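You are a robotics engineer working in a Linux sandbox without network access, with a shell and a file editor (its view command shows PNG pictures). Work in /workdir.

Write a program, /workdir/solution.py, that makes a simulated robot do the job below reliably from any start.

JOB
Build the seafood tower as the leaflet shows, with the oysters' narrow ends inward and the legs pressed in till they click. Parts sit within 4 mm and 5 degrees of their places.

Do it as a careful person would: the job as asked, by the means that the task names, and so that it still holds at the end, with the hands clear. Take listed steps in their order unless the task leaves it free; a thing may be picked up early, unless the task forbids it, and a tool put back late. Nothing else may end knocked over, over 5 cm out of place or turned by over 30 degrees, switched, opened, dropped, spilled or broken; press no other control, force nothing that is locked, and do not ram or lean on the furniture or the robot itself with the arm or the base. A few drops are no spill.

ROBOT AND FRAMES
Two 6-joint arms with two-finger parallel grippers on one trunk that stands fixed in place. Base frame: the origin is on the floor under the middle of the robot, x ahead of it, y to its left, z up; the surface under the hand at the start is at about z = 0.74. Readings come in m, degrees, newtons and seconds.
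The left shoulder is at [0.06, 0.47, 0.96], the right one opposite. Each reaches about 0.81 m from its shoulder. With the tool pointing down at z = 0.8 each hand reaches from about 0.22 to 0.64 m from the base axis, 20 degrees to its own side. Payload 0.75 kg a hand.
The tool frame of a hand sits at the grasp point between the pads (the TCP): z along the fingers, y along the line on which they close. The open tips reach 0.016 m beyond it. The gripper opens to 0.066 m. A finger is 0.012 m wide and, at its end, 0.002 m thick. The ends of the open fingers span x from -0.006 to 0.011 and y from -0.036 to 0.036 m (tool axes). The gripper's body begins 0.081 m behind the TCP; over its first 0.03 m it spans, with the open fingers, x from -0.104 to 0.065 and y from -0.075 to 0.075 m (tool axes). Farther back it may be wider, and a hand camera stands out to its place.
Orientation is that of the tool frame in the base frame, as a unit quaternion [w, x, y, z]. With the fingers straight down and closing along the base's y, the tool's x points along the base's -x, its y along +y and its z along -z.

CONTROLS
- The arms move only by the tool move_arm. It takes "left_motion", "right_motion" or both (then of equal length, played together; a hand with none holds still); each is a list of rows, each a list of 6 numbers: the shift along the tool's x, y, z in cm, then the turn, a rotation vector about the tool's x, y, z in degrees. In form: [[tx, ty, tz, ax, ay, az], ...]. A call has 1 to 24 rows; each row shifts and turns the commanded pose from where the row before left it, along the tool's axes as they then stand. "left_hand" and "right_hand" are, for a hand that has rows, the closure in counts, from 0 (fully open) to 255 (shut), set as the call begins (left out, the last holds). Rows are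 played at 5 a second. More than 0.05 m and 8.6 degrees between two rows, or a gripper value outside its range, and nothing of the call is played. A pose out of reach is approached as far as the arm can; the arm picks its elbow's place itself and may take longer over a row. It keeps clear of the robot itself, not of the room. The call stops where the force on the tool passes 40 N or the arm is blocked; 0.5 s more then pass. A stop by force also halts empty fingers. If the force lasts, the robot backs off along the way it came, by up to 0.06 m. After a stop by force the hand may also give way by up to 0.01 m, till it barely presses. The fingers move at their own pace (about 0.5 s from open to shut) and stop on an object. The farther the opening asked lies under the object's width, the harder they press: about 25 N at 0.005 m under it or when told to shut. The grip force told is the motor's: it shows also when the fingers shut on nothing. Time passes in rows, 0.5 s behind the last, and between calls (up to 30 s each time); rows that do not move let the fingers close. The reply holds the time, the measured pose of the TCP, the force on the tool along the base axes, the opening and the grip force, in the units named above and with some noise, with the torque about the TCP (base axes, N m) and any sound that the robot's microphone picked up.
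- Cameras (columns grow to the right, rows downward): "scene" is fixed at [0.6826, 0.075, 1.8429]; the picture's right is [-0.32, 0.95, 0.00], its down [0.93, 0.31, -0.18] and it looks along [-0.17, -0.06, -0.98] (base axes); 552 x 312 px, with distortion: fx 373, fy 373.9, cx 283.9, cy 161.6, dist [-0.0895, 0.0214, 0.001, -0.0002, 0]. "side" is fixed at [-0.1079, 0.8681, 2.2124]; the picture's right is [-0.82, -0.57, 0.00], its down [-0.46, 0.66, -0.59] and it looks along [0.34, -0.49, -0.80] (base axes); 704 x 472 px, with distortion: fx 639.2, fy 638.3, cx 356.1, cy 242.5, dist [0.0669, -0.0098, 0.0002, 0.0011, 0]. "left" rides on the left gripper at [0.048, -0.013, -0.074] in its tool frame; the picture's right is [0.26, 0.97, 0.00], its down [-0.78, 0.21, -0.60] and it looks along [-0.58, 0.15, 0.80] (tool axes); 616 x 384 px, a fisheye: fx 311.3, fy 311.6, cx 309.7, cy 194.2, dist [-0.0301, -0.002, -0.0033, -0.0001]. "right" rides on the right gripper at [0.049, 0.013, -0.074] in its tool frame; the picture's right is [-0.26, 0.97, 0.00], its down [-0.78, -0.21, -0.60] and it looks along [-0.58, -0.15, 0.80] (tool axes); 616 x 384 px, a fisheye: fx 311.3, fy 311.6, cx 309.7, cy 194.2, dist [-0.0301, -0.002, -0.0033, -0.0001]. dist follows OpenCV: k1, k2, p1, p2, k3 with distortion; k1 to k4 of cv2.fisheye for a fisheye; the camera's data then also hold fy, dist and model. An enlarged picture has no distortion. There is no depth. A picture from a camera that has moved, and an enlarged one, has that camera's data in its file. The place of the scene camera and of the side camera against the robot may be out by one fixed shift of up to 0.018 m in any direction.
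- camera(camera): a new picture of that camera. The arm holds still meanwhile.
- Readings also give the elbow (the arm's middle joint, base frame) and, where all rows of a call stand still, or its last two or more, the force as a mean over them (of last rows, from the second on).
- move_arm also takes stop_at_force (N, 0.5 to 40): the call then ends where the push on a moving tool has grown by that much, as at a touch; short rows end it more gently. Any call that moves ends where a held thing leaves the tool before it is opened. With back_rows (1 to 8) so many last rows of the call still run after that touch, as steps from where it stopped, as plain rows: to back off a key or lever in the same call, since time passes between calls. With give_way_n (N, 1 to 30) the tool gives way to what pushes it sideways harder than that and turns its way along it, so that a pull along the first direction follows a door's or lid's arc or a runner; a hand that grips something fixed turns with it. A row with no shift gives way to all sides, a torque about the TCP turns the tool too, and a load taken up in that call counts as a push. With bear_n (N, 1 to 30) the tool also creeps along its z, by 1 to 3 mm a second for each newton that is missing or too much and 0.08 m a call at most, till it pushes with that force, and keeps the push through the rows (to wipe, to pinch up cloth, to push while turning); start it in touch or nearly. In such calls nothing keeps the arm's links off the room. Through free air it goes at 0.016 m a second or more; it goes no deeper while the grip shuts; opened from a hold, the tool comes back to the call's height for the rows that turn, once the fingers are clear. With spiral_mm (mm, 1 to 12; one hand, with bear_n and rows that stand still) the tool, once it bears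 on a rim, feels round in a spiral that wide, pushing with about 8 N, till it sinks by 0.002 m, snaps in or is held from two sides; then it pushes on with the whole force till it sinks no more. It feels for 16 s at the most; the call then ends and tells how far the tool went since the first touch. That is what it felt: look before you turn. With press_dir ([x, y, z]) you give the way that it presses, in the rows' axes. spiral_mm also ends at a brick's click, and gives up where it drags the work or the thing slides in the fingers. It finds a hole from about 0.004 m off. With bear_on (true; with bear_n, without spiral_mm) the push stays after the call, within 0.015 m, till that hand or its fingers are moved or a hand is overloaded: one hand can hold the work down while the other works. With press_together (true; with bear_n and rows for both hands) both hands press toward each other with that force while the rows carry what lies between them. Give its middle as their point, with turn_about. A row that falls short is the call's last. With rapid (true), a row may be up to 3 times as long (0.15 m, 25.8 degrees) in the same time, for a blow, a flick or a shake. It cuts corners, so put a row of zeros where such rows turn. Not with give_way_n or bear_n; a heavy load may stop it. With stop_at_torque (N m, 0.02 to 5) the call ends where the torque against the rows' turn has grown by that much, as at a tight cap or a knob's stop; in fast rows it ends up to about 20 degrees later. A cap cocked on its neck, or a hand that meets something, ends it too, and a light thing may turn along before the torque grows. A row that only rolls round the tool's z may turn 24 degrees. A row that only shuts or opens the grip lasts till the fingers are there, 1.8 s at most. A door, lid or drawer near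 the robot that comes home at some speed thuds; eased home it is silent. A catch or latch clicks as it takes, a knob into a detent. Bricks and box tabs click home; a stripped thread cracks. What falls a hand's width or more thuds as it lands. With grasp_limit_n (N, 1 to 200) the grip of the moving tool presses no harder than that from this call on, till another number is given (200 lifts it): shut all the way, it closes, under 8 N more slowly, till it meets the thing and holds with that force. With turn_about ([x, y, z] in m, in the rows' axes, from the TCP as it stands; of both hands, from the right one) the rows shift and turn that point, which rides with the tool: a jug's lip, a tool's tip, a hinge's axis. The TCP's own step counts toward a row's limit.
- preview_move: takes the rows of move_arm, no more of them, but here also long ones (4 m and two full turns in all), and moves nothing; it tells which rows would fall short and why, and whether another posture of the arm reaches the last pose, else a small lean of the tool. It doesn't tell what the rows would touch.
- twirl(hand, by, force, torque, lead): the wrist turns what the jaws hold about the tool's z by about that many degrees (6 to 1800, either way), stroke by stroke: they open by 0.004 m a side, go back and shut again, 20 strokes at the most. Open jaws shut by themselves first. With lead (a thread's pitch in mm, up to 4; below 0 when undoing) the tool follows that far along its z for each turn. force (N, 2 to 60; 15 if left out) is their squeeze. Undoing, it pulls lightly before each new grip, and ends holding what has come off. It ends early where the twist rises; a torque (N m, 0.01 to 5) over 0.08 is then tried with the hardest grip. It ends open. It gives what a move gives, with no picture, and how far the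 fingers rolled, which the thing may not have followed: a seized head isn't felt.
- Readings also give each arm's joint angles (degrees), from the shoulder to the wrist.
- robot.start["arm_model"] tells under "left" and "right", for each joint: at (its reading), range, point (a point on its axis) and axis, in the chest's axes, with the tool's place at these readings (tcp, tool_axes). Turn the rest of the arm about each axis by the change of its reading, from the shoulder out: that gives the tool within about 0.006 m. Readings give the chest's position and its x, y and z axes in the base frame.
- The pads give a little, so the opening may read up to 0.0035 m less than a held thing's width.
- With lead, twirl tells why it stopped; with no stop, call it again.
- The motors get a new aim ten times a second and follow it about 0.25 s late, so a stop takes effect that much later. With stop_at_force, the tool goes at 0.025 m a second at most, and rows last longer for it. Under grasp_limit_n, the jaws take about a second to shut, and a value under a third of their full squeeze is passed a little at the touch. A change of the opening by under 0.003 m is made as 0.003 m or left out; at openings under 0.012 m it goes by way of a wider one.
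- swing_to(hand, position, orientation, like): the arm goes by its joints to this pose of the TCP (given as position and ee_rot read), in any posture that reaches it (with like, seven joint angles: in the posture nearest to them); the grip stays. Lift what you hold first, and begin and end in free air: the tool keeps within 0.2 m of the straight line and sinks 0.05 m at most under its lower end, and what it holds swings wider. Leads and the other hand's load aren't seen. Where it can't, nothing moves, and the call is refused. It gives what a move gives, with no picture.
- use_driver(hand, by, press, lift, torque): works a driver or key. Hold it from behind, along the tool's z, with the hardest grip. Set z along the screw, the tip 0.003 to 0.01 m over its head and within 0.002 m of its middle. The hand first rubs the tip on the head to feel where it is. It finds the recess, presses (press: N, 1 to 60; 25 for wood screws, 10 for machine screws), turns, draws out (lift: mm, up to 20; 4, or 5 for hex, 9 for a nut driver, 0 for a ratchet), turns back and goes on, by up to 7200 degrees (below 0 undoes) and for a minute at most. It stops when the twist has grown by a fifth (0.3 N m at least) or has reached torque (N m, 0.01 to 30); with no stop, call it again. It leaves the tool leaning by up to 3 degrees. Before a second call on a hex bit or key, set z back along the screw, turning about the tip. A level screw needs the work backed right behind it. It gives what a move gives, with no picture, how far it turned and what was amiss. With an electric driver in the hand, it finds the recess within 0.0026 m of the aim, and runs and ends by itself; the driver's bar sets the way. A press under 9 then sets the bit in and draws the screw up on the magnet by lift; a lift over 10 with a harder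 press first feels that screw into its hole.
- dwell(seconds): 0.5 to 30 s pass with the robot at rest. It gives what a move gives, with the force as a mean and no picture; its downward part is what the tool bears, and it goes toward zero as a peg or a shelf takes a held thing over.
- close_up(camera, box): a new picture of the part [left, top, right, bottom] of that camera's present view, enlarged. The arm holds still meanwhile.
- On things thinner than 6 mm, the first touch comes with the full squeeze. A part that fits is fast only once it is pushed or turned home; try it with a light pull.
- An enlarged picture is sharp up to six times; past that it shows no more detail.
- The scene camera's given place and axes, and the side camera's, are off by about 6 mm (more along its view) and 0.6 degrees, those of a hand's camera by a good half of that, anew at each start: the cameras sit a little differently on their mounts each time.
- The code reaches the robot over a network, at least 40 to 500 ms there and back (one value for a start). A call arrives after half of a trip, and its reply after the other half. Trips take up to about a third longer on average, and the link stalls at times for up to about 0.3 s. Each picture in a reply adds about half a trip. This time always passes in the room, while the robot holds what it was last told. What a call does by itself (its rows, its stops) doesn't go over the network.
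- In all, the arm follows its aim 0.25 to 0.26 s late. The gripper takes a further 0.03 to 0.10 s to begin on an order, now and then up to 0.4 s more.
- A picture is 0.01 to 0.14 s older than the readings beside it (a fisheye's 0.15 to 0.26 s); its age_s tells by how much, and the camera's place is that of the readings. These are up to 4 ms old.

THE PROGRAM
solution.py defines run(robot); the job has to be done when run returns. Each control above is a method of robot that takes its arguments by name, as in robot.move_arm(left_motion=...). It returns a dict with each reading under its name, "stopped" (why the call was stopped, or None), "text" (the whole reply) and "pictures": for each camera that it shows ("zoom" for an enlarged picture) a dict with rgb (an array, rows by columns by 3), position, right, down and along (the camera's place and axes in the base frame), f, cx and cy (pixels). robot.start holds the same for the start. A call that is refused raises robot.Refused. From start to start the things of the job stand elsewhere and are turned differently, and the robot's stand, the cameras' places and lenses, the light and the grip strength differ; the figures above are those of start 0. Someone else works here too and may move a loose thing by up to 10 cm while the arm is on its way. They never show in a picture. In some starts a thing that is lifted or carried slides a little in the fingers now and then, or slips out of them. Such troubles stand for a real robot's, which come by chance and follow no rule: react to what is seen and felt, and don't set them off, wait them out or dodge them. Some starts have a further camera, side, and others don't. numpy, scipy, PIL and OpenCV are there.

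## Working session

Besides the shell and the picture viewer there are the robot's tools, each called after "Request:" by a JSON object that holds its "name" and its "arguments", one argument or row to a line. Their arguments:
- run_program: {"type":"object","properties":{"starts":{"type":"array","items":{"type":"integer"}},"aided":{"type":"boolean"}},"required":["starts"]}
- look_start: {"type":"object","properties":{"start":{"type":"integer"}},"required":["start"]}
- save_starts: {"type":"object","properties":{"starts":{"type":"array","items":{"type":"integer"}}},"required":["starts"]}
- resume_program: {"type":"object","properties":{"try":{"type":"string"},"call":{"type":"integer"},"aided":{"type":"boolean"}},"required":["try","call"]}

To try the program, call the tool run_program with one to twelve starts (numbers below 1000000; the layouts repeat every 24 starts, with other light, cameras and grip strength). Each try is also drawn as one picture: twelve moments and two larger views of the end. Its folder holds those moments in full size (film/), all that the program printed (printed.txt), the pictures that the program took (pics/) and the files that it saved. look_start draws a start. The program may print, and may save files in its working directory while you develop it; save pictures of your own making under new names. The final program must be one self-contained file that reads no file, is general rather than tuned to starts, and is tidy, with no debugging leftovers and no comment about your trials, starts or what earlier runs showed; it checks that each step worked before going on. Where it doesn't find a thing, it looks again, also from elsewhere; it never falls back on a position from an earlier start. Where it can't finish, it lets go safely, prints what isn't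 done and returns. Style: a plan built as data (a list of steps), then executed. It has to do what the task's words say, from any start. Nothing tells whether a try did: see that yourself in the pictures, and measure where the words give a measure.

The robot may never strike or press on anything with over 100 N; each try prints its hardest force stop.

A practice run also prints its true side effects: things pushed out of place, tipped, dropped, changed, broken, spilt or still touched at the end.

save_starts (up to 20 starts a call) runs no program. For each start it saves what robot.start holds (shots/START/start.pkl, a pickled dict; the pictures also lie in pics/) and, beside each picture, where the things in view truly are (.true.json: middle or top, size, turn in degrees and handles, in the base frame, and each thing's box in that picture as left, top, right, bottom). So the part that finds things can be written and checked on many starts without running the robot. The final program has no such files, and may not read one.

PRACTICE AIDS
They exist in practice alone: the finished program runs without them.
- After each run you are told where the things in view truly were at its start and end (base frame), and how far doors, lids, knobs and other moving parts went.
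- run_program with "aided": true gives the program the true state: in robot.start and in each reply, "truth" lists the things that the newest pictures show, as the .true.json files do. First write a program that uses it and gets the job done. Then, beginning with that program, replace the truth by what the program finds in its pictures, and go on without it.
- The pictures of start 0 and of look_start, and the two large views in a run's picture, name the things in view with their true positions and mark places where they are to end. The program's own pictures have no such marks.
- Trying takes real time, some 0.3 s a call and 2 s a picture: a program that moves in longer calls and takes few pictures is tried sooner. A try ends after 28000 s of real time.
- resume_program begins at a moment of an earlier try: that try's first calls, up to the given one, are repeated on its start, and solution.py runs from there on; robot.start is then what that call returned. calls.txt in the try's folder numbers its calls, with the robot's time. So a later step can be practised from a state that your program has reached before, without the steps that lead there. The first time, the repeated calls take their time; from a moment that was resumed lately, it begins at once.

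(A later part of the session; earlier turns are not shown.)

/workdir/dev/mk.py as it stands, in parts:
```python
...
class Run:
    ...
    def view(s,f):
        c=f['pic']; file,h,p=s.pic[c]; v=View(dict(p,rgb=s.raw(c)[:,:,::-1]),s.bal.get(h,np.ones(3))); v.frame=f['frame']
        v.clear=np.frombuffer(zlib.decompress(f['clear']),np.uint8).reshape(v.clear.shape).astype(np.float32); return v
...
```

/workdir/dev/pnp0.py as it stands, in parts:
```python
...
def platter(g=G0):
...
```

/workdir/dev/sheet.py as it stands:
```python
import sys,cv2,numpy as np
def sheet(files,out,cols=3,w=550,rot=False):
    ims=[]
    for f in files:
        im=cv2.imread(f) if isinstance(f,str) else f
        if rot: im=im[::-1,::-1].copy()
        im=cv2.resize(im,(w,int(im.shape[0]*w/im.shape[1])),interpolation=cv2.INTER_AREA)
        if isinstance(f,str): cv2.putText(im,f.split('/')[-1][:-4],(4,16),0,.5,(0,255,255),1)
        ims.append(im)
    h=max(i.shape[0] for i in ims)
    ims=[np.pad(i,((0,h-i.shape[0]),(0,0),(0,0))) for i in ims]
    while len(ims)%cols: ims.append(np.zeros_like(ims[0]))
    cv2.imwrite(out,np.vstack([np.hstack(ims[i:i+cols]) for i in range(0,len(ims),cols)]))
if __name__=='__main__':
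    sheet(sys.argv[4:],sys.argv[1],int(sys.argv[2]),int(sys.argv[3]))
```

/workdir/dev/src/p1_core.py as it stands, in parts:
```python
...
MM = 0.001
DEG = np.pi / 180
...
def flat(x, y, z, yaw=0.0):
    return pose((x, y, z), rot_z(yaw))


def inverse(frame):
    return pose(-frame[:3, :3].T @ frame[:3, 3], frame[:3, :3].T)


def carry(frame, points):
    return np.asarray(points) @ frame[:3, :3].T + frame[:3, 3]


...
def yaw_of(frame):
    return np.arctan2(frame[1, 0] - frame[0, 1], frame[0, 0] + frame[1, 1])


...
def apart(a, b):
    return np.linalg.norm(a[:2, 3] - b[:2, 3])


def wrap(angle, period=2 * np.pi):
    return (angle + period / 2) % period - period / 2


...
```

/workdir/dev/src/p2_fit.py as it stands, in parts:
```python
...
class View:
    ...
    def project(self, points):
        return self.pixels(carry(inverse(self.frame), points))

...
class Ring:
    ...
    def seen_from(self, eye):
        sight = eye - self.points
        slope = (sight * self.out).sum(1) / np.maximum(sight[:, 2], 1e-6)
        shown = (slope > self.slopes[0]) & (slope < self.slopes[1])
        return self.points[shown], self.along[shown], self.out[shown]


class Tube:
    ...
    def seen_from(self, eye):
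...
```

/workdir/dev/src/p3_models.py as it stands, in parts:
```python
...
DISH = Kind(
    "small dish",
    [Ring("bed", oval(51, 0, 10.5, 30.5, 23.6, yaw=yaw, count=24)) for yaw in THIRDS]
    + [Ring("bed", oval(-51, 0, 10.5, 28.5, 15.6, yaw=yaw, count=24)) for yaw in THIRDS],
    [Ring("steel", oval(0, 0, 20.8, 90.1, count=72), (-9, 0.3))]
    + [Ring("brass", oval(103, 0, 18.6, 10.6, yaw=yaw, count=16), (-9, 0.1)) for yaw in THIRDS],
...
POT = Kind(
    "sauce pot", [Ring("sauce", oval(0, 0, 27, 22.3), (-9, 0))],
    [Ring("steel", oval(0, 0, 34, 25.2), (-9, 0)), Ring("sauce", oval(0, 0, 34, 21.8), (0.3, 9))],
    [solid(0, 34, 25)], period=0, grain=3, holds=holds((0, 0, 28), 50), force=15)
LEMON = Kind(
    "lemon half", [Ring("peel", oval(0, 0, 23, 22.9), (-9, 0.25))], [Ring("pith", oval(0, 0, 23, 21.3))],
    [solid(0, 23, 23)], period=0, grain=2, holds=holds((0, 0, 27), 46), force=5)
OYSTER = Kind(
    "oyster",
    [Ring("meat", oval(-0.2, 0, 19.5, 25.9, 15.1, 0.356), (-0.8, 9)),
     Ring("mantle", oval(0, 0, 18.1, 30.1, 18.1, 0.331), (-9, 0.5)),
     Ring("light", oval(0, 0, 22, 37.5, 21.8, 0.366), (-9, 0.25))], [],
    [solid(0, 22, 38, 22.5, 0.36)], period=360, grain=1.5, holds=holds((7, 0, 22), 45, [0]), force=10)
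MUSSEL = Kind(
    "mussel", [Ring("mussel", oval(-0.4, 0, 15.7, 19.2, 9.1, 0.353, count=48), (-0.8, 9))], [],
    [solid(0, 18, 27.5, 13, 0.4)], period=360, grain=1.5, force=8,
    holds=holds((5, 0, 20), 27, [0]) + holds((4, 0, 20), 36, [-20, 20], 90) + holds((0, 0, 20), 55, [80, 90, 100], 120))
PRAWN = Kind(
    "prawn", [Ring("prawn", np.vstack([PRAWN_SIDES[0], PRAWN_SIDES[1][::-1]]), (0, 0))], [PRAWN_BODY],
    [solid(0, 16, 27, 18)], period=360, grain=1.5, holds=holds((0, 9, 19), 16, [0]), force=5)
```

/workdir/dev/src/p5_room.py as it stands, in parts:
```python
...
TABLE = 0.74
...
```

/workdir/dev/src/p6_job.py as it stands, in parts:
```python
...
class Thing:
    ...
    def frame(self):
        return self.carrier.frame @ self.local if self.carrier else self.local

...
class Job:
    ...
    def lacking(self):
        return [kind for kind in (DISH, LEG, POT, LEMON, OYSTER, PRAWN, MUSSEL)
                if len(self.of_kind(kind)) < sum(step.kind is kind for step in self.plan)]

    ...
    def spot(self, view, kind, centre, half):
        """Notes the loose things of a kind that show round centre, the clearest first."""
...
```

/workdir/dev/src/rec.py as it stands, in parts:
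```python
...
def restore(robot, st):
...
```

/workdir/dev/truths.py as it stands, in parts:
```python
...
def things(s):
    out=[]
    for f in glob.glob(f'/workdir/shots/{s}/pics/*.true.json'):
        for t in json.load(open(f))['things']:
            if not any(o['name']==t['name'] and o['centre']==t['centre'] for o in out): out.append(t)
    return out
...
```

```bash
cd /workdir/dev/src; cat p6_job.py
```

```text
# ---------------------------------------------------------------- the job

class Thing:
    """A part, with its pose on whatever carries it: another part, a hand, or (None) the table."""

    def __init__(self, kind, frame, carrier=None):
        self.kind, self.step = kind, None
        self.put(frame, carrier)

    def put(self, frame, carrier):
        self.carrier, self.local = carrier, inverse(carrier.frame) @ frame if carrier else frame

    @property
    def frame(self):
        return self.carrier.frame @ self.local if self.carrier else self.local

    def bodies(self):
        return [carry(self.frame, body) for body in self.kind.solids]


# Likely errors of a pose: mm along and degrees about its axes.
ROUGH = (20, 20, 20, 5, 5, 5)
FOUND = (6, 6, 2.5, 1.5, 1.5, 10)
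LYING = (6, 6, 2.5, 1, 1, 10)
STANDING = (3, 3, 2, 0.5, 0.5, 1)
HELD = (5, 2, 3, 3, 5, 5)
BED_HEIGHT = {PLATTER: 20 * MM, DISH: 10.5 * MM}
BED_RADIUS = {PLATTER: 141 * MM, DISH: 84 * MM}
TALLEST = 0.15
SWEEP = [(-0.05, 0.33, 0), (0.1, 0.33, -30), (0, 0.45, 60), (0.22, 0.3, -45), (-0.15, 0.22, -60), (0, 0.05, 0),
         (-0.15, 0.5, 45), (0.18, 0.5, 0), (0, 0.3, 120)]


class Job:
    def __init__(self, robot, plan):
        self.robot, self.plan = robot, plan
        self.arms = [Arm(robot, hand) for hand in ("right", "left")]
        self.things, self.platter, self.surveyed = [], None, False
        self.bare = np.zeros(MAP_SHAPE, bool)

    # ------------------------------------------------------------ what stands where

    def of_kind(self, kind):
        return [thing for thing in self.things if thing.kind is kind]

    def lacking(self):
        return [kind for kind in (DISH, LEG, POT, LEMON, OYSTER, PRAWN, MUSSEL)
                if len(self.of_kind(kind)) < sum(step.kind is kind for step in self.plan)]

    def room(self, without=None):
        """The room, with the leaflet leaning behind the platter; till the survey ends, all may be tall."""
        x, y = self.platter.frame[:2, 3]
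        groups = [thing.bodies() for thing in self.things if thing is not without and thing.carrier not in self.arms]
        slab = np.array([(0, -1, 0), (2, -1, 0), (2, 0, 0), (0, 0, 0)])
        groups.append([slab + [x + 0.23 + 0.018 * i, y + 0.2, TABLE + 0.05 * (i + 1)] for i in range(6)])
        if not self.surveyed:
            groups.append([slab * 3 + [-1, 1, TABLE + TALLEST]])
        return Room(groups)

    def floors(self):
        """What a part may lie on, the highest first, with the height of each."""
        dishes = sorted(self.of_kind(DISH) + [self.platter], key=lambda dish: -dish.frame[2, 3])
        return ([(dish, dish.frame[2, 3] + BED_HEIGHT[dish.kind]) for dish in dishes if dish.carrier not in self.arms]
                + [(None, TABLE + 2 * MM)])

    def floor_under(self, frame):
        return next(floor for floor, height in self.floors() if floor is None or (
            apart(floor.frame, frame) < BED_RADIUS[floor.kind] and frame[2, 3] > height - 12 * MM))

    # ------------------------------------------------------------ looking

    def measure(self, view, thing, slack, reach=6 * MM, guess=None, hidden=()):
        """Fits a thing to a view, leaving out what may stand in front of it."""
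        guess = thing.frame if guess is None else guess
        level = guess[2, 3] + thing.kind.face[0].points[0, 2] + 10 * MM
        hidden = [*hidden] + [body for other in self.things if other is not thing
                              for body in other.bodies() if body[:, 2].max() > level + 2 * MM]
        fit = Fit([view.without(hidden)], thing.kind.outline, guess, slack, reach)
        note_fit(view, hidden, thing.kind, guess, slack, reach, fit)  # dev
        return fit

    def find_platter(self, views):
        """The platter's pose in the view that shows it best, or None."""
        fits = [Fit([view], PLATTER.outline, guess, ROUGH, 12 * MM) for view in views
                for _, guess in search(view, PLATTER.face, np.array([0.45, 0, TABLE]), 0.45,
                                       np.arange(-60, 60, 4) * DEG, PLATTER.grain, 2)]
        best = max(fits, key=lambda fit: fit.matched * fit.share)
        return best.frame if best.good(0.4, 80) else None

    def spot(self, view, kind, centre, half):
        """Notes the loose things of a kind that show round centre, the clearest first."""
        candidates = []
        for floor, height in self.floors()[-1:] if kind is DISH else self.floors():
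            middle = np.array([*(centre if floor is None else floor.frame[:3, 3])[:2], height])
            if np.abs(middle - centre)[:2].max() > half + 0.1:
                continue
            yaws = np.arange(-kind.period / 2, kind.period / 2, 6 * DEG) if kind.period else [0.0]
            for score, guess in search(view, kind.face, middle, half if floor is None else 0.15, yaws, kind.grain, 14):
                if score > 0.25 and (kind is DISH or self.floor_under(guess) is floor):
                    fit = Fit([view], kind.outline, guess, FOUND, 2.5 * kind.grain + 2 * MM)
                    candidates.append((fit.matched * fit.share, flat(*fit.frame[:2, 3], height, yaw_of(fit.frame)), floor))
        seen = []
        for _, frame, floor in sorted(candidates, key=lambda candidate: -candidate[0]):
            known = [thing for thing in self.of_kind(kind) if apart(thing.frame, frame) < 25 * MM]
            thing = known[0] if known else Thing(kind, frame, floor)
            if thing.step or thing in seen:
                continue
            fit = self.measure(view, thing, FOUND, 3 * MM, frame, [body for other in seen for body in other.bodies()])
            if fit.good(0.7, 0.4 * kind.points):
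                thing.put(levelled(fit.frame), floor)
                seen.append(thing)
                self.things += [thing] * (not known)

    def note_bare_table(self, view):
        """Marks where the table round the platter shows its own colour."""
        image, clear, points = view.on_plane(self.platter.frame[:3, 3], 0.32, CELL)
        blue = clear & is_colour(image, "counter")
        if blue.sum() > 500:
            red, yellow = tint(image)
            blue &= np.hypot(red - np.median(red[blue]), yellow - np.median(yellow[blue])) < 0.15
            cells = cells_of(points[blue])
            self.bare[cells[:, 1], cells[:, 0]] = True

    def look_at(self, arm, point, distance, spin=0, lean=0):
        """Looks at a point from the free pose that comes nearest to the given spin and lean of the hand."""
        aim = unit(np.array([-0.4, 0.1 * SIDE[arm.hand], 0.9]))
        heading, room = bearing(arm.hand, point), self.room()
        options = [(s, t) for s in range(-165, 166, 15) for t in range(-30, 51, 5)]
        options.sort(key=lambda option: abs(option[0] - spin) + 2.5 * abs(option[1] - lean))
        for extra in (0, 0.05, 0.1, 0.2):
            for s, t in options:
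                rotation = downward(heading, t * DEG) @ rot_z(s * DEG)
                tool = pose(point - rotation @ (aim * (distance + extra) + arm.mount[:3, 3]), rotation)
                if arm.reaches(tool) and room.clearances(tool, hand_points(OPENING))[2] > 15 * MM:
                    self.travel(arm, tool)
                    return arm.look()
        raise Trouble("no place to look from")

    def calibrate(self, arm):
        """Learns an arm's errors from pictures of the platter out of different postures."""
        centre = self.platter.frame[:3, 3]
        toward = (SHOULDER[arm.hand] - centre) * [1, 1, 0]
        point = centre + unit(toward) * max(np.linalg.norm(toward) - 0.58, 0.02)
        views, sightings = [], []
        for spin, lean, distance in [(0, 0, 0.32), (-80, 0, 0.26), (-15, 30, 0.3), (80, 0, 0.26), (20, -20, 0.26),
                                     (-45, 10, 0.3), (45, 10, 0.3), (0, 10, 0.36)]:
            view = self.look_at(arm, point, distance, spin, lean)
            fit = Fit([view], PLATTER.outline, self.platter.frame, ROUGH, 10 * MM)
            if not fit.good(0.7, 100):
                guess = self.find_platter([view])
                if guess is None or abs(wrap(yaw_of(guess) - yaw_of(self.platter.frame), PLATTER.period)) > 15 * DEG:
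                    continue
                guess = guess @ flat(0, 0, 0, PLATTER.period * round(wrap(yaw_of(self.platter.frame) - yaw_of(guess)) / PLATTER.period))
                fit = Fit([view], PLATTER.outline, guess, ROUGH, 4 * MM)
            note_fit(view, [], PLATTER, self.platter.frame, ROUGH, 10 * MM, fit)  # dev
            if fit.good(0.55, 100):
                views.append(view)
                sightings.append((arm.reading, inverse(view.frame) @ fit.frame))
                self.note_bare_table(view.seen_at(self.platter.frame @ inverse(sightings[-1][1])))
                arm.calibrate(sightings, self.platter.frame)
                if len(views) >= 5 and arm.find_fingers(views):
                    arm.mount = arm.calibrate(sightings, self.platter.frame)
                    return
        raise Trouble(f"the {arm.hand} hand's camera does not show the platter well")

    def survey(self, arms, kinds):
        """Looks over the table till all parts of these kinds are found."""
        for x, y, spin in SWEEP:
            for arm in arms:
                wanted = [kind for kind in self.lacking() if kind in kinds]
                if not wanted:
                    return
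                point = self.platter.frame[:3, 3] + [x, y * SIDE[arm.hand], 0]
                view = self.look_at(arm, point, 0.3, spin * SIDE[arm.hand])
                for kind in wanted:
                    self.spot(view, kind, point, 0.25)

    def get_ready(self):
        pictures = self.robot.start["pictures"]
        frame = self.find_platter([View(picture, white_balance(picture["rgb"])) for picture in pictures.values()])
        if frame is None:
            raise Trouble("the platter is not to be seen")
        self.platter = Thing(PLATTER, flat(*frame[:2, 3], TABLE, yaw_of(frame)))
        self.things.append(self.platter)
        for arm in self.arms:
            self.calibrate(arm)
        self.survey(self.arms[::-1], self.lacking())
        self.surveyed = True

    # ------------------------------------------------------------ moving

    def travel(self, arm, tool, load=None):
        """Takes a hand up, across and down to a pose, as low as is safe. The other hand gets out of the way."""
        for other in self.arms:
            if other is not arm and not other.parked:
                self.park(other)
        self.cross(arm, tool, load)

    def park(self, arm):
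        self.cross(arm, pose((0.33, 0.44 * SIDE[arm.hand], 0.99), downward(0)))
        arm.parked = True

    def cross(self, arm, tool, load=None):
        room, start = self.room(load), arm.frame
        points = hand_points(arm.gap)
        if load:
            points = np.vstack([points] + [carry(load.local, body) for body in load.kind.solids])
        for height in np.arange(min(start[2, 3], tool[2, 3]), 1.15, 0.015):
            over = [arm.within_reach(raised(end, max(height - end[2, 3], 0))) for end in (start, tool)]
            across = np.array([over[0]] + arm.route(*over, start=over[0], step=0.015))
            if arm.reaches(across[1:]).all() and room.clearances(across, points)[2].min() > 8 * MM:
                corners = [over[0]] * bool(height > start[2, 3]) + [over[1]] * bool(height > tool[2, 3])
                arm.go(*corners, tool)
                return
        raise Trouble(f"no free way for the {arm.hand} hand")

    def rests(self, room, thing):
        """Free places where a thing can wait for another grasp: those that suit both arms best."""
        centre, spots = self.platter.frame[:3, 3], []
        footprint = np.vstack([oval(0, 0, 0, (thing.kind.radius / MM + 3) * share, count=24) for share in (0.2, 0.6, 1)])
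        bare = cv2.morphologyEx(self.bare.astype(np.uint8), cv2.MORPH_CLOSE, disc(4 * MM))
        for x in np.arange(-0.24, 0.24, 0.01):
            for y in np.arange(-0.24, 0.3, 0.01):
                on_platter = np.hypot(x, y) < BED_RADIUS[PLATTER]
                spot = centre + [x, y, BED_HEIGHT[PLATTER] * on_platter]
                columns, rows = cells_of(footprint + spot).T
                if room.tight[rows, columns].max() < spot[2] + MM and (on_platter or bare[rows, columns].all()):
                    spots.append(spot)
        spots.sort(key=lambda spot: max(np.linalg.norm(spot - shoulder) for shoulder in SHOULDER.values()))
        chosen = [thing.frame[:3, 3]]
        for spot in spots:
            if len(chosen) < 7 and all(np.linalg.norm(spot - other) > 0.025 for other in chosen):
                chosen.append(spot)
        return [pose(spot, rot_z(yaw)) for spot in chosen for yaw in (ROUND if thing.kind.period else ROUND[::4])]

    # ------------------------------------------------------------ skills

    def recheck(self, arm, view, thing):
        """Finds a thing anew in a view from near by. One that is not there is forgotten."""
        fit = self.measure(view, thing, LYING, 8 * MM)
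        if fit.good(0.55):
            thing.put(fit.frame, thing.carrier)
            return
        self.lose(arm, thing, view)

    def lose(self, arm, thing, view=None):
        """Forgets a thing and looks for it round the place where it was."""
        point = thing.frame[:3, 3] * [1, 1, 0] + TABLE * UP
        self.things.remove(thing)
        if view:
            self.spot(view, thing.kind, point, 0.15)
        for spin in (0, 75, -75):
            if thing.kind in self.lacking():
                self.spot(self.look_at(arm, point, 0.27, spin), thing.kind, point, 0.2)
        raise Trouble(f"the {thing.kind.name} was not where it had been")

    def pick(self, arm, thing, grasp, width):
        kind, opening = thing.kind, min(width + PICK_PLAY, OPENING)
        tool = levelled(thing.frame) @ grasp
        self.travel(arm, arm.within_reach(shifted(tool, -0.055 * tool[:3, 2])))
        arm.grip(opening)
        expected = thing.frame
        self.recheck(arm, arm.look(), thing)
        if apart(thing.frame, expected) > 12 * MM or abs(wrap(yaw_of(thing.frame) - yaw_of(expected))) > 8 * DEG:
            raise Trouble(f"the {kind.name} has moved")
        tool = levelled(thing.frame) @ grasp
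        near = shifted(tool, -0.024 * tool[:3, 2])
        arm.go(arm.within_reach(near))
        arm.settle(arm.within_reach(near), within=2 * MM, tries=2)
        arm.go(tool)
        miss = arm.settle(tool, within=1.3 * MM, tries=3)
        note("pick", kind.name, miss / MM)  # dev
        if miss > 5 * MM:
            self.back_off(arm)
            raise Trouble(f"the fingers did not get round the {kind.name}")
        arm.grip(0, kind.force)
        note("gap", arm.gap / MM)  # dev
        if not 0.4 * width < arm.gap < opening + 15 * MM:
            arm.grip(opening)
            self.back_off(arm)
            raise Trouble(f"the fingers missed the {kind.name}")
        thing.put(thing.frame, arm)
        arm.go(arm.within_reach(raised(arm.frame, 0.025)), step=0.015)
        self.feel(arm.look(), thing)

    def feel(self, view, thing):
        """Learns how a thing sits in the hand."""
        fit = self.measure(view, thing, HELD)
        if not fit.good(0.4, 15):
            raise Trouble(f"the {thing.kind.name} does not show in the hand")
        note("held", (inverse(thing.frame) @ fit.frame)[:3, 3] / MM, turn_of((inverse(thing.frame) @ fit.frame)[:3, :3]) / DEG)  # dev
        thing.put(fit.frame, thing.carrier)

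    def sight(self, view, base):
        """Where the platter or the dish is for the hand that took this view."""
        fit = self.measure(view, base, STANDING, 5 * MM)
        if not fit.good(0.4, 30):
            raise Trouble(f"the {base.kind.name} does not show where it should")
        return fit.frame

    def back_off(self, arm):
        tool = arm.frame
        arm.go(arm.within_reach(shifted(tool, -0.03 * tool[:3, 2])), arm.within_reach(shifted(tool, -0.055 * tool[:3, 2])))

    def set_down(self, arm, thing, target):
        base = self.floor_under(target)
        self.travel(arm, arm.within_reach(raised(target @ inverse(thing.local), 0.022)), thing)
        view = arm.look()
        self.feel(view, thing)
        if base:
            target = self.sight(view, base) @ inverse(base.frame) @ target
        tool = target @ inverse(thing.local)
        arm.go(raised(tool, 3 * MM))
        miss = arm.settle(raised(tool, 3 * MM))
        arm.go(raised(tool, -0.5 * MM))
        note("place", miss / MM, (arm.frame - tool)[:3, 3] / MM)  # dev
        thing.put(levelled(thing.frame), base)
        arm.grip(arm.gap + RELEASE_PLAY + 2 * MM)
        self.back_off(arm)

    def misplacement(self, arm, thing, base, place):
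        """How far a thing is from its place, in mm and degrees, by a new look."""
        view = arm.look()
        seen = self.sight(view, base)
        self.recheck(arm, view, thing)
        thing.put(base.frame @ inverse(seen) @ thing.frame, base)
        error = inverse(place) @ thing.local
        turn = abs(wrap(yaw_of(error), thing.kind.period)) if thing.kind.period else 0
        note("result", error[:3, 3] / MM, turn_of(error[:3, :3]) / DEG)  # dev
        return np.linalg.norm(error[:2, 3]) / MM, turn / DEG

    def choose(self, step):
        """A thing for this step: one that is already on the way, else the nearest."""
        if not any(thing.step is None for thing in self.of_kind(step.kind)):
            self.survey(self.arms, [step.kind])
        free = [thing for thing in self.of_kind(step.kind) if thing.step is None]
        if not free:
            raise Trouble(f"no {step.kind.name} is to be found")
        return min(free, key=lambda thing: apart(thing.frame, self.platter.frame))

    def attempt(self, step, tolerance):
        """Takes a thing one hop toward its place. Tells whether it then sits there."""
        thing, base = self.choose(step), self.of_kind(step.base)[0]
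        room = self.room(thing)
        goals = [base.frame @ step.place @ flat(0, 0, 0, turn) for turn in thing.kind.turns]
        arm, grasp, width, stops, onward = plan_hop(self.arms, room, thing.kind, levelled(thing.frame), goals, self.rests(room, thing))
        self.pick(arm, thing, grasp, width)
        costs = onward + awkwardness(arm, room, stops @ inverse(thing.local), arm.gap + RELEASE_PLAY)
        choice = costs.argmin()
        note("hop", arm.hand, choice < len(goals), costs[choice], stops[choice][:3, 3])  # dev
        self.set_down(arm, thing, stops[choice])
        if choice >= len(goals):
            return False
        distance, turn = self.misplacement(arm, thing, base, step.place)
        if distance < 4 * tolerance and turn < 5 * tolerance:
            thing.step = step
        return thing.step is step

    def carry_out(self, step):
        for tries in range(10):
            try:
                if self.attempt(step, min(0.65 + 0.05 * tries, 0.9)):
                    return True
            except Trouble as trouble:
                print(f"{step.kind.name}: {trouble}")
                self.recover()
        return False

    def recover(self):
        for thing in list(self.things):
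            if thing.carrier in self.arms:
                raise RuntimeError("held")


# ---------------------------------------------------------------- the plan

Step = namedtuple("Step", "kind base place", defaults=[None])


def ring_of(kind, base, x, y, z, yaws):
    return [Step(kind, base, flat(0, 0, 0, yaw * DEG) @ flat(x * MM, y * MM, z * MM)) for yaw in yaws]


PLAN = (ring_of(POT, PLATTER, 0, 0, 20, [0])
        + ring_of(OYSTER, PLATTER, 95, 0, 20, [330, 270, 30, 210, 90, 150])
        + ring_of(LEMON, PLATTER, 112, 0, 20, [60, 300, 180])
        + ring_of(LEG, PLATTER, 103, 0, 20, [0, 120, 240])
        + ring_of(DISH, PLATTER, 0, 0, 130, [0])
        + ring_of(PRAWN, DISH, 53.2, 1.5, 10.5, [0, 240, 120])
        + ring_of(MUSSEL, DISH, 51, 0, 10.5, [300, 60, 180]))
```

```bash
cd /workdir/dev/; cat src/rec.py src/x_a.py src/x_b.py build.sh mk.py t_plan.py truths.py
```

```text
import pickle, traceback, time, base64, zlib
np.set_printoptions(suppress=True, precision=2, linewidth=200)
LOG = []
NOTES = []
def fmt(a):
    return ' '.join(f'{x:.2f}' if isinstance(x, (float, np.floating)) else str(x) for x in a)
def note(*a):
    NOTES.append(f'{CUR.calls if CUR else 0} {fmt(a)}')
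def note_fit(view, hidden, kind, guess, slack, reach, fit, score=None):
    if CUR is None: return
    LOG.append(('fit', dict(n=getattr(view, 'number', None), frame=view.frame, hidden=hidden, kind=kind.name, guess=guess, slack=slack, reach=reach, out=fit.frame, share=fit.share, matched=fit.matched, score=score, clear=zlib.compress(view.clear.astype(np.uint8).tobytes(), 1)), None))
    if score is None: note('  fit', kind.name, f'{fit.share:.2f}', fit.matched, (inverse(guess) @ fit.frame)[:3, 3] / MM, turn_of((inverse(guess) @ fit.frame)[:3, :3]) / DEG)
CUR = None
class Rec:
    def __init__(s, r):
        global CUR
        CUR = s; s.r = r; s.start = r.start; s.calls = 0; s.pictures = 0; s.Refused = r.Refused
        LOG.append(('start', {}, s.strip(r.start)))
    def strip(s, o):
        o = dict(o); o['pictures'] = {c: {k: v for k, v in p.items() if k != 'rgb'} for c, p in o.get('pictures', {}).items()}; return o
    def __getattr__(s, n):
        f = getattr(s.r, n)
        def g(**k):
            s.calls += 1; s.pictures += n in ("camera", "close_up")
            o = f(**k); LOG.append((n, k, s.strip(o)))
            extra = [l for l in o['text'].split('\n') if not (l.startswith(('t:', 'left_', 'right_', 'chest', 'taken', 'truth')) or 'joints allow' in l)]
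            if extra and n != 'preview_move': note('  >>', ' | '.join(extra)[:300])
            return o
        return g
def dump(job, name):
    r = job.robot; job.robot = None
    for a in job.arms: a.robot = None
    kinds = {id(k): n for n, k in globals().items() if isinstance(k, Kind)}
    idx = lambda c: None if c is None else ('arm', job.arms.index(c)) if c in job.arms else ('thing', job.things.index(c))
    st = dict(arms=[dict(a.__dict__) for a in job.arms], bare=np.packbits(job.bare), things=[(kinds[id(t.kind)], t.local, idx(t.carrier), None if t.step is None else [i for i, s in enumerate(job.plan) if s is t.step][0]) for t in job.things], call=r.calls)
    LOG.append(('state', name, st)); note('STATE', name); job.robot = r
    for a in job.arms: a.robot = r
def restore(robot, st):
    job = Job.__new__(Job); job.robot, job.plan, job.surveyed = robot, PLAN, True
    job.arms = [Arm.__new__(Arm) for _ in st['arms']]
    for a, d in zip(job.arms, st['arms']): a.__dict__.update(d); a.robot = robot
    job.bare = np.unpackbits(st['bare'])[:MAP_SHAPE[0] * MAP_SHAPE[1]].reshape(MAP_SHAPE).astype(bool)
    job.things = [Thing(globals()[k], l) for k, l, c, s in st['things']]
    for t, (k, l, c, s) in zip(job.things, st['things']):
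        t.carrier = None if c is None else job.arms[c[1]] if c[0] == 'arm' else job.things[c[1]]
        t.step = None if s is None else PLAN[s]
    job.platter = job.things[0]
    if robot: robot.calls = st['call']
    return job
def run(robot):
    robot = Rec(robot); t0 = time.time(); c0 = time.process_time()
    try: main(robot)
    except Exception: print(traceback.format_exc()[-900:])
    finally:
        note('END real', time.time() - t0, 'cpu', time.process_time() - c0)
        pickle.dump(LOG, open('log.pkl', 'wb')); open('notes.txt', 'w').write('\n'.join(NOTES) + '\n')

def main(robot):
    job = Job(robot, PLAN)
    job.get_ready()
    for t in job.things: note('thing', t.kind.name, t.frame[:3, 3] * 1000, yaw_of(t.frame) / DEG)
    dump(job, 'ready')
    for i, step in enumerate(PLAN[:3]):
        job.carry_out(step); dump(job, i)

def main(robot):
    job = Job(robot, PLAN)
    pictures = robot.start["pictures"]
    frame = job.find_platter([View(picture, white_balance(picture["rgb"])) for picture in pictures.values()])
    job.platter = Thing(PLATTER, flat(*frame[:2, 3], TABLE, yaw_of(frame))); job.things.append(job.platter)
    for arm in job.arms: job.calibrate(arm)
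    dump(job, 'cal')
    for arm in job.arms[::-1]:
        for x, y, spin in SWEEP[:4]:
            point = job.platter.frame[:3, 3] + [x, y * SIDE[arm.hand], 0]
            view = job.look_at(arm, point, 0.3, spin * SIDE[arm.hand])
            job.measure(view, job.platter, STANDING); LOG[-1][1]['point'] = point
    if abs(job.platter.frame[0, 3] - .398) < .015 and abs(job.platter.frame[1, 3] + .05) < .015:
        arm = job.arms[1]
        for z in (0.9, 0.98, 1.1, 1.2):
          for y in (0.3, 0.22, 0.15, 0.08, 0.0):
            out = []
            for R in (downward(0), downward(0, .6), downward(np.pi/2), downward(-np.pi/2)):
                T = pose(np.array([0.34, y, z]) + R[:, 2] * HAND_LENGTH, R); D = inverse(arm.reading) @ T
                rows = [np.r_[D[:3, 3] * 100, turn_of(D[:3, :3]) / DEG].tolist()] + [np.r_[R.T @ [-1.3, 0, 0], 0, 0, 0].tolist()] * 20
                t = robot.preview_move(left_motion=rows)['text']
                import re
                m = re.search(r'row (\d+)', t); out.append(round(0.34 - .013 * (int(m.group(1)) - 1), 3) if m else None)
            note('probe', z, y, out, t[:130] if y == 0.3 else '')
#!/bin/bash
# usage: build.sh x_name [run_dir state_name]
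cd /workdir/dev/src
cat p1_core.py p2_fit.py p3_models.py p4_arm.py p5_room.py p6_job.py rec.py > /workdir/solution.py
if [ -n "$2" ]; then python - "$2" "$3" >> /workdir/solution.py <<'P'
import sys,pickle,base64,zlib
st=[o for n,k,o in pickle.load(open(f'/workdir/runs/{sys.argv[1]}/log.pkl','rb')) if n=='state' and str(k)==sys.argv[2]][0]
print(f"STATE = pickle.loads(zlib.decompress(base64.b64decode({base64.b64encode(zlib.compress(pickle.dumps(st)))!r})))")
print('resume at call',st['call'],file=sys.stderr)
P
fi
cat $1.py >> /workdir/solution.py
python -c "exec(open('/workdir/solution.py').read())"
"""helpers for model building"""
import sys; sys.path.insert(0,'/workdir/dev')
import pickle, numpy as np
exec(''.join(open(f'/workdir/dev/src/{f}.py').read() for f in ('p1_core','p2_fit','p3_models','p4_arm','p5_room','p6_job','rec')))
np.set_printoptions(suppress=True, precision=2, linewidth=170)
from sheet import sheet
def rd(o,h):
    w,x,y,z=o[h+'_ee_rot']; return pose(o[h+'_position'],Rotation.from_quat([x,y,z,w]).as_matrix())
def mount(h):
    s=SIDE[h]; R=np.array([[0.2572*s,0.9664,0],[-0.7755,0.2064*s,-0.5967],[-0.5767,0.1535*s,0.8024]]).T
    u,_,vt=np.linalg.svd(R); return pose([0.0485,-0.0130*s,-0.0737],u@vt)
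def truecam(h,frame,x):
    T=frame@inverse(mount(h)); T=shifted(forward(h,joints_for(h,T)+x[:6]),x[6:9]); return T@pose(x[9:12])@mount(h),T
def calib(s,h):
    rows=[r for r in pickle.load(open('/workdir/dev/cal0.pkl','rb'))[s] if r['h']==h]
    def f(x):
        o=[]
        for r in rows:
            C,_=truecam(h,pose(r['pc'],r['Rcam']),x); D=inverse(pose(r['pt'],r['Rt']))@C
            o.append(np.r_[(carry(D,[0,0,.14])-[0,0,.14])*1000,turn_of(D[:3,:3])/DEG*3])
        return np.r_[np.ravel(o),x[:6]*10,x[6:]*30]
    return least_squares(f,np.zeros(12)).x
def draw(view,outline,frame,reach=1.5*MM,k=1):
    im=cv2.resize(np.clip(view.image,0,255).astype(np.uint8)[:,:,::-1],None,fx=k,fy=k,interpolation=cv2.INTER_CUBIC).copy(); eye=(inverse(frame)@view.frame)[:3,3]
    for pc in outline:
        for u in view.project(carry(frame,pc.seen_from(eye)[0])): cv2.circle(im,tuple(np.clip(np.round(((u+.5)*k-.5)*8),-1e5,1e5).astype(int)),10,(255,0,255),-1,cv2.LINE_AA,3)
    for u in find_edges(view,outline,frame,reach)[1]: cv2.circle(im,tuple(np.round(((u+.5)*k-.5)*8).astype(int)),6,(0,255,0),-1,cv2.LINE_AA,3)
    return im
def objviews(name):
    L=pickle.load(open('/workdir/runs/009_start9/log.pkl','rb')); out=[]; X={}
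    for i,(n,k,o) in enumerate(L):
        if n=='obj' and o[0]==name:
            h=o[1]; X.setdefault(h,None); X[h]=calib(9,h) if X[h] is None else X[h]
            v=View(L[i-1][2]['pictures']['zoom'],np.array([1.02,.99,1.0])); v.frame,v.tool=truecam(h,v.frame,X[h]); out.append(v)
    return out
def refine(views,frames,make,p0,sig,reaches=(3,2,1.2,1,.8,.6),vs=(.4,.4,.4,.1,.1,.1),extra=None):
    """fit model parameters p (mm) and small per-view pose changes"""
    p=np.array(p0,float); n=len(p); d=np.zeros((len(views),6)); sig=np.broadcast_to(sig,n); sc=np.array([MM]*3+[DEG]*3)
    F=lambda i,d:frames[i]@pose(d[i,:3]*MM,spin(d[i,3:]*DEG))
    for reach in reaches:
        obs=[]
        for i,v in enumerate(views):
            eye=(inverse(F(i,d))@v.frame)[:3,3]
            for j,pc in enumerate(make(p)):
                full=pc.points if not isinstance(pc,Tube) else pc.seen_from(eye)[0]
                if not len(pc.seen_from(eye)[0]): continue
                P,uv,nn,s,_=find_edges(v,[pc],F(i,d),reach*MM)
                if len(P): obs.append((i,j,eye,np.linalg.norm(P[:,None]-full[None],axis=2).argmin(1),uv,nn,s,len(full)))
        def f(x):
            m=make(x[:n]); dd=x[n:].reshape(-1,6); o=[]
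            for i,j,eye,idx,uv,nn,s,cnt in obs:
                full=m[j].points if not isinstance(m[j],Tube) else m[j].seen_from(eye)[0]
                if len(full)!=cnt: o.append(np.zeros(len(idx))); continue
                r=((views[i].project(carry(F(i,dd),full[idx]))-uv)*nn).sum(1)/s/MM/(reach*.25)
                o.append(np.sign(r)*np.sqrt(np.log1p(r*r)))
            return np.concatenate(o+[(x[:n]-p0)/sig,(dd/vs).ravel()]+([extra(x[:n])] if extra else []))
        r=least_squares(f,np.r_[p,d.ravel()],max_nfev=5,diff_step=None); p=r.x[:n]; d=r.x[n:].reshape(-1,6)
    print('points',sum(len(o[3]) for o in obs),'rms',np.sqrt(np.mean(r.fun**2))*reach*.25)
    return p,[F(i,d) for i in range(len(views))]
def ortho(v,frame,half,step=0.15*MM,grid=10):
    line=np.arange(-int(half/step),int(half/step)+1)*step
    x,y=np.meshgrid(line,-line)
    im=sample(np.ascontiguousarray(np.clip(v.image,0,255).astype(np.uint8)[:,:,::-1]),v.project(carry(frame,np.stack([x,y,0*x],-1)))).copy()
    n=int(half/step)
    if grid:
      for g in range(-int(half/MM/grid),int(half/MM/grid)+1):
        for h in range(-int(half/MM/grid),int(half/MM/grid)+1):
            cv2.circle(im,(n+round(g*grid*MM/step),n-round(h*grid*MM/step)),3 if g==h==0 else 1,(255,0,0),-1)
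    return im
def star(radii,z,a=1,b=1,x=0,y=0):
    t=np.arange(len(radii))*2*np.pi/len(radii)
    d=unit(np.c_[a*np.cos(t),b*np.sin(t)])
    return np.c_[x+radii*d[:,0],y+radii*d[:,1],z+0*t]*MM
import glob
KIND={k.name:k for k in (PLATTER,DISH,LEG,POT,LEMON,OYSTER,MUSSEL,PRAWN)}
class Run:
    def __init__(s,name):
        s.dir=glob.glob(f'/workdir/runs/{name}*')[0]; s.log=pickle.load(open(s.dir+'/log.pkl','rb'))
        files=sorted(glob.glob(s.dir+'/pics/*.png'),key=lambda f:int(f.split('/')[-1].split('_')[0])); n=sum(n in('camera','close_up') for n,k,o in s.log)
        files=files[len(files)-n:]; s.pic={}; s.fits=[]; s.calls={}; c=0
        st=[o for n,k,o in s.log if n=='state']; s.bal={a['hand']:a['balance'] for a in st[0]['arms']} if st else {h:np.ones(3) for h in HANDS}
        for n,k,o in s.log:
            if n=='resume': c=k
            elif n=='fit': k['call']=c; k['pic']=max(s.pic); s.fits.append(k)
            elif n not in('state','start'):
                c+=1; s.calls[c]=(n,k,o)
                if n in('camera','close_up'): s.pic[c]=(files[len(s.pic)],k['camera'],list(o['pictures'].values())[0])
    def raw(s,c): return cv2.imread(s.pic[c][0])
    def view(s,f):
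        c=f['pic']; file,h,p=s.pic[c]; v=View(dict(p,rgb=s.raw(c)[:,:,::-1]),s.bal.get(h,np.ones(3))); v.frame=f['frame']
        v.clear=np.frombuffer(zlib.decompress(f['clear']),np.uint8).reshape(v.clear.shape).astype(np.float32); return v
    def refit(s,f): return Fit([s.view(f).without(f['hidden'])],KIND[f['kind']].outline,f['guess'],f['slack'],f['reach'])
    def show(s,f,k=2,crop=None,frame=None):
        v=s.view(f).without(f['hidden']); F=f['out'] if frame is None else frame; im=draw(v,KIND[f['kind']].outline,F,k=k)
        m=cv2.resize(v.clear,None,fx=k,fy=k,interpolation=cv2.INTER_NEAREST).astype(np.uint8); cs,_=cv2.findContours(m,cv2.RETR_LIST,cv2.CHAIN_APPROX_SIMPLE); cv2.drawContours(im,cs,-1,(0,0,255),1)
        if crop:
            u=(v.project(carry(F,KIND[f['kind']].face[0].points).mean(0))*k).astype(int); im=np.pad(im,((crop,crop),(crop,crop),(0,0))); u=np.clip(u,0,[616*k,384*k]); im=im[u[1]:u[1]+2*crop,u[0]:u[0]+2*crop].copy()
        cv2.putText(im,f"{f['pic']} {f['kind'][:5]} {f['share']:.2f} {f['matched']}",(4,14),0,.5,(0,255,255),1); return im
from mk import *
from truths import things
import time,sys
class R: pass
KN={'oyster':OYSTER,'lemon half':LEMON,'sauce pot':POT,'prawn':PRAWN,'mussel':MUSSEL,'small ice dish':DISH}
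def setup(s):
    r=R(); r.start=pickle.load(open(f'/workdir/shots/{s}/start.pkl','rb')); job=Job(r,PLAN); job.surveyed=True
    T=things(s); p=[t for t in T if 'platter' in t['name']][0]
    job.platter=Thing(PLATTER,flat(*p['centre'][:2],TABLE,wrap((p['yaw']+90)*DEG,120*DEG))); job.things=[job.platter]
    for t in T:
        if t['name'] in KN:
            k=KN[t['name']]; F=flat(*t['centre'][:2],t['foot_top_z'][0],t['yaw']*DEG)
            if k is DISH:
                F=F@flat(0,0,0,90*DEG)@flat(-.0105,0,0)
                for dx in (-.075,0,.075): job.things.append(Thing(LEG,F@flat(0.006+dx,-.143,0)))
            job.things.append(Thing(k,F))
    cx,cy=p['centre'][:2]; a=cells_of(np.array([[cx-.175,cy-.185],[cx+.23,cy+.185]])); job.bare[a[0,1]:a[1,1],a[0,0]:a[1,0]]=True
    return job
if __name__=='__main__':
  for s in map(int,sys.argv[1:]):
    job=setup(s); c=job.platter.frame[:2,3]; line=f'{s} dL {np.linalg.norm(c-[.06,.47]):.2f} dR {np.linalg.norm(c-[.06,-.47]):.2f}'; t0=time.time(); last=None
    for step in PLAN:
        free=[t for t in job.of_kind(step.kind) if t.step is None]
        if not free: job.things.append(Thing(step.kind,flat(c[0]+.05,c[1]+.3,.744)))
        th=job.choose(step); base=job.of_kind(step.base)[0]; line+=' |'+step.kind.name[:2] if step.kind is not last else ' ,'; last=step.kind
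        for hop in range(5):
            room=job.room(th); goals=[base.frame@step.place@flat(0,0,0,t) for t in th.kind.turns]
            try: arm,g,w,stops,on=plan_hop(job.arms,room,th.kind,th.frame,goals,job.rests(room,th))
            except Trouble: line+=' XXX'; th.put(goals[0],base); th.step=step; break
            cs=on+awkwardness(arm,room,stops@g,min(OPENING,w+RELEASE_PLAY)); i=cs.argmin()
            line+=' '+'*'*bool(w>.03 and th.kind is MUSSEL); pit=np.degrees(np.arcsin(g[2,0])); rol=np.degrees(np.arcsin(g[2,1]))
            line+=f'{arm.hand[0]}{abs(pit):.0f}'+(f'/{abs(rol):.0f}' if abs(rol)>1 else '')+('!' if cs[i]-on[i]>=25 else '')
            th.put(stops[i],job.floor_under(stops[i]))
            if i<len(goals): th.step=step; break
    print(line,round(time.time()-t0),flush=True)
import json,glob,numpy as np
def things(s):
    out=[]
    for f in glob.glob(f'/workdir/shots/{s}/pics/*.true.json'):
        for t in json.load(open(f))['things']:
            if not any(o['name']==t['name'] and o['centre']==t['centre'] for o in out): out.append(t)
    return out
if __name__=='__main__':
  for s in range(24):
    T=things(s)
    from collections import Counter
    c=Counter(t['name'] for t in T)
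    p=[t for t in T if t['name']=='large ice platter'][0]
    d=[t for t in T if t['name']=='small ice dish']
    P=np.array(p['centre'])
    print(s,p['centre'],p['yaw'],'dL %.3f dR %.3f'%(np.hypot(P[0]-.06,P[1]-.47),np.hypot(P[0]-.06,P[1]+.47)),d and (d[0]['centre'],d[0]['yaw']),dict(c) if s<3 else list(c.values()),'mus',[(t['centre'][:2],round(np.hypot(t['centre'][0]-.06,t['centre'][1]-.47),2)) for t in T if t['name']=='mussel'])
```

View /workdir/start0/pics/000_side.png

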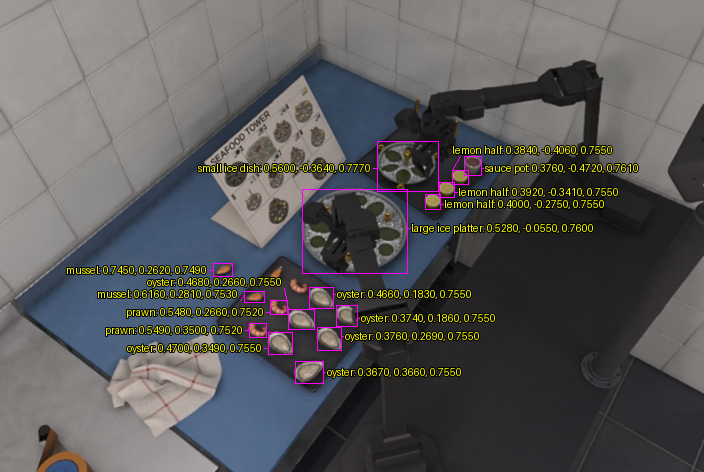

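```bash
cd /workdir; for s in 9 0 1 13 20 21 22 16; do echo == $s; grep -E "fingers|END|>>" runs/011_start$s/notes.txt | cut -c1-200; grep calibration runs/011_start$s/notes.txt | awk '{h=$3; l[h]=$0} END{for(k in l) print l[k]}'; done; ls runs/011_start9 runs/011_start9/pics
```

```text
== 9
11 fingers right [-2.1   2.02  2.03] 0.88
22 fingers left [ 0.92 -2.76  3.03] 0.95
119 END real 107.78 cpu 3.63
22 calibration left [-0.27  0.13 -0.69 -0.53  2.79 -4.6 ] [17.31 -3.67 -2.85] [-0.39  0.54 -0.03] [0.25 0.26 0.28 0.34 0.19]
11 calibration right [-0.83 -0.16 -0.01  1.97 -1.65  3.31] [-0.96 -6.17  0.36] [ 0.11 -0.31  0.02] [0.4  0.63 0.27 0.74 0.33]
== 0
11 fingers right [-2.78 -2.8   3.87] 0.83
22 fingers left [-1.6  -2.64  3.87] 0.95
42 END real 94.62 cpu 3.55
22 calibration left [ 0.64 -0.14  0.47 -1.12 -0.26 -2.58] [ 8.22  7.97 -0.9 ] [-0.39 -0.06 -0.01] [0.49 0.44 0.45 0.51 0.3 ]
11 calibration right [-0.68 -0.02  0.07  0.26  1.31  2.11] [ 7.78 11.66 -0.48] [-0.08 -0.18  0.01] [0.18 0.5  0.17 0.38 0.21]
== 1
11 fingers right [ 3.26  0.63 -0.18] 0.86
22 fingers left [-2.01 -2.45 -3.  ] 0.91
39 END real 89.10 cpu 3.24
22 calibration left [-2.5  -0.26 -0.08 -3.06 -1.35 -3.07] [39.42 29.18  0.74] [-0.09 -0.2  -0.02] [0.18 1.2  0.28 0.42 0.47]
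11 calibration right [-3.33  0.1  -0.16 -0.3   2.05 -2.2 ] [-5.64 29.71 -0.4 ] [-0.32  0.2  -0.01] [0.15 0.27 0.23 0.12 0.27]
== 13
11 fingers right [-3.34  0.17  7.02] 0.83
22 fingers left [-1.45 -2.71  0.86] 0.83
39 END real 84.40 cpu 3.48
22 calibration left [ 0.32 -0.15  0.1  -1.86  1.57 -0.37] [-2.24 -6.09 -0.49] [-0.28 -0.3  -0.  ] [0.22 0.4  0.28 0.23 0.35]
11 calibration right [-0.11 -0.06  0.13 -3.03  1.27  1.09] [-10.18   0.39   0.68] [-0.14 -0.1   0.01] [0.34 0.5  0.36 0.65 0.61]
== 20
11 fingers right [-4.67 -2.46 -2.26] 0.87
22 fingers left [ 3.1  -4.62 -0.19] 0.92
39 END real 85.64 cpu 3.44
22 calibration left [-0.28 -0.03  0.46  1.62 -2.43  0.76] [-4.83  3.96  0.53] [0.11 0.05 0.  ] [0.37 0.53 0.4  0.82 0.6 ]
11 calibration right [ 0.04  0.22 -0.46 -0.32 -1.3  -2.94] [-5.64  4.57 -0.31] [-0.18 -0.03 -0.02] [0.23 0.33 0.24 0.22 0.19]
== 21
11 fingers right [-6.44 -1.03  4.27] 0.83
22 fingers left [ 2.12 -4.82  2.97] 0.92
40 END real 92.96 cpu 3.57
22 calibration left [-2.69  0.23 -0.78  1.99 -1.95 -2.61] [25.54  6.58 -3.81] [-0.18  0.13 -0.01] [0.27 0.43 0.3  0.58 0.26]
11 calibration right [-2.11 -0.21 -0.12  0.9   0.51 -2.24] [4.56 4.85 0.08] [-0.32  0.29 -0.01] [0.26 0.64 0.27 0.67 0.12]
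== 22
11 fingers right [-2.31  0.49  1.82] 0.92
22 fingers left [ 2.4  -5.08 -1.9 ] 0.90
41 END real 88.67 cpu 3.28
22 calibration left [ 0.26 -0.03 -0.1   2.86  0.37 -2.  ] [-15.97  -3.34  -1.25] [ 0.11  0.14 -0.01] [0.55 0.43 0.34 0.53 0.49]
11 calibration right [ 0.55 -0.03  0.36 -1.14  1.02  3.27] [-0.54  5.21  0.6 ] [ 0.01 -0.47  0.02] [0.17 0.29 0.26 0.5  0.5 ]
== 16
11 fingers right [-1.37  1.69 -1.13] 0.94
22 fingers left [ 1.49 -1.74  6.91] 0.80
119 END real 108.51 cpu 3.68
22 calibration left [ 1.43 -0.1  -0.66 -1.84 -2.4  -1.48] [-29.43  -3.03  -0.58] [ 0.25 -0.25 -0.01] [0.3  0.45 0.31 0.67 0.49]
11 calibration right [-0.23  0.    0.01  0.41  0.46  2.  ] [-9.38 -0.19 -0.59] [ 0.23 -0.41  0.01] [0.1  0.23 0.21 0.43 0.41]
runs/011_start9:
calls.txt
film
film.png
log.pkl
notes.txt
pics
printed.txt
solution.py

runs/011_start9/pics:
000_left.json
000_left.png
000_right.json
000_right.png
000_scene.json
000_scene.png
000_side.json
000_side.png
004_right.json
004_right.png
006_right.json
006_right.png
009_right.json
009_right.png
011_right.json
011_right.png
014_right.json
014_right.png
018_left.json
018_left.png
020_left.json
020_left.png
023_left.json
023_left.png
025_left.json
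025_left.png
028_left.json
028_left.png
030_left.json
030_left.png
033_left.json
033_left.png
035_left.json
035_left.png
038_left.json
038_left.png
042_right.json
042_right.png
044_right.json
044_right.png
047_right.json
047_right.png
049_right.json
049_right.png
```

```bash
cd /workdir/dev; cat > t_spot.py <<'E'
from mk import *
from truths import things
import time,sys
KN={'oyster':OYSTER,'lemon half':LEMON,'sauce pot':POT,'prawn':PRAWN,'mussel':MUSSEL,'small ice dish':DISH}
def truth_in(job,s):
    T=things(s%24); p=[t for t in T if 'platter' in t['name']][0]
    P=flat(*p['centre'][:2],TABLE,(p['yaw']+90)*DEG); P=P@flat(0,0,0,120*DEG*round(wrap(yaw_of(job.platter.frame)-yaw_of(P))/(120*DEG)))
    M=job.platter.frame@inverse(P); out=[]
    for t in T:
        if t['name'] in KN:
            k=KN[t['name']]; F=flat(*t['centre'][:2],t['foot_top_z'][0],t['yaw']*DEG)
            if k is DISH: F=F@flat(0,0,0,90*DEG)@flat(-.0105,0,0)
            out.append((k,M@F))
    return out,M
if __name__=='__main__':
  for s in sys.argv[1:]:
    r=Run('011_start'+s+'/'); s=int(s); job=restore(None,[o for n,k,o in r.log if n=='state'][0]); tr,M=truth_in(job,s)
    print('==',s,'frame error at stand',(carry(M,[.2,.2,.77])-[.2,.2,.77])/MM); t0=time.time(); ims=[]
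    for i,f in enumerate([f for f in r.fits if 'point' in f]):
        v=r.view(f); n=len(job.things)
        for kind in job.lacking(): job.spot(v,kind,f['point'],0.25)
        print(i,'new',''.join(t.kind.name[:2]+' ' for t in job.things[n:]),end='| ')
        im=np.clip(v.image,0,255).astype(np.uint8)[:,:,::-1].copy()
        for t in job.things[1:]:
            eye=(inverse(t.frame)@v.frame)[:3,3]
            for pc in t.kind.outline:
                for u in v.project(carry(t.frame,pc.seen_from(eye)[0])): cv2.circle(im,tuple(np.clip(u,-1e4,1e4).round().astype(int)),1,(255,0,255),-1)
        ims.append(im)
    print('\n lacking',[k.name for k in job.lacking()],round(time.time()-t0,1))
    for t in job.things[1:]:
        c=[F for k,F in tr if k is t.kind and apart(F,t.frame)<.02]
        print('  ',t.kind.name[:3],(np.r_[(t.frame[:3,3]-c[0][:3,3])/MM,wrap(yaw_of(t.frame)-yaw_of(c[0]),t.kind.period or 1e-9)/DEG].round(0)) if c else ('?',((t.frame[:3,3]-job.platter.frame[:3,3])/MM).round(0)),end='')
    print()
    cv2.imwrite(f'/workdir/viz/spot{s}.png',np.vstack([np.hstack(ims[i:i+3]+[0*ims[0]]*(3-len(ims[i:i+3]))) for i in (0,3,6)]))
E
OMP_NUM_THREADS=1 python t_spot.py 9 0 1 13 20 21 22 16
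```

```text
Traceback (most recent call last):
  File "/workdir/dev/t_spot.py", line 17, in <module>
    r=Run('011_start'+s+'/'); s=int(s); job=restore(None,[o for n,k,o in r.log if n=='state'][0]); tr,M=truth_in(job,s)
  File "/workdir/dev/mk.py", line 78, in __init__
    s.dir=glob.glob(f'/workdir/runs/{name}*')[0]; s.log=pickle.load(open(s.dir+'/log.pkl','rb'))
                                                                    ~~~~^^^^^^^^^^^^^^^^^^^^^^^
FileNotFoundError: [Errno 2] No such file or directory: '/workdir/runs/011_start9/film/log.pkl'
```

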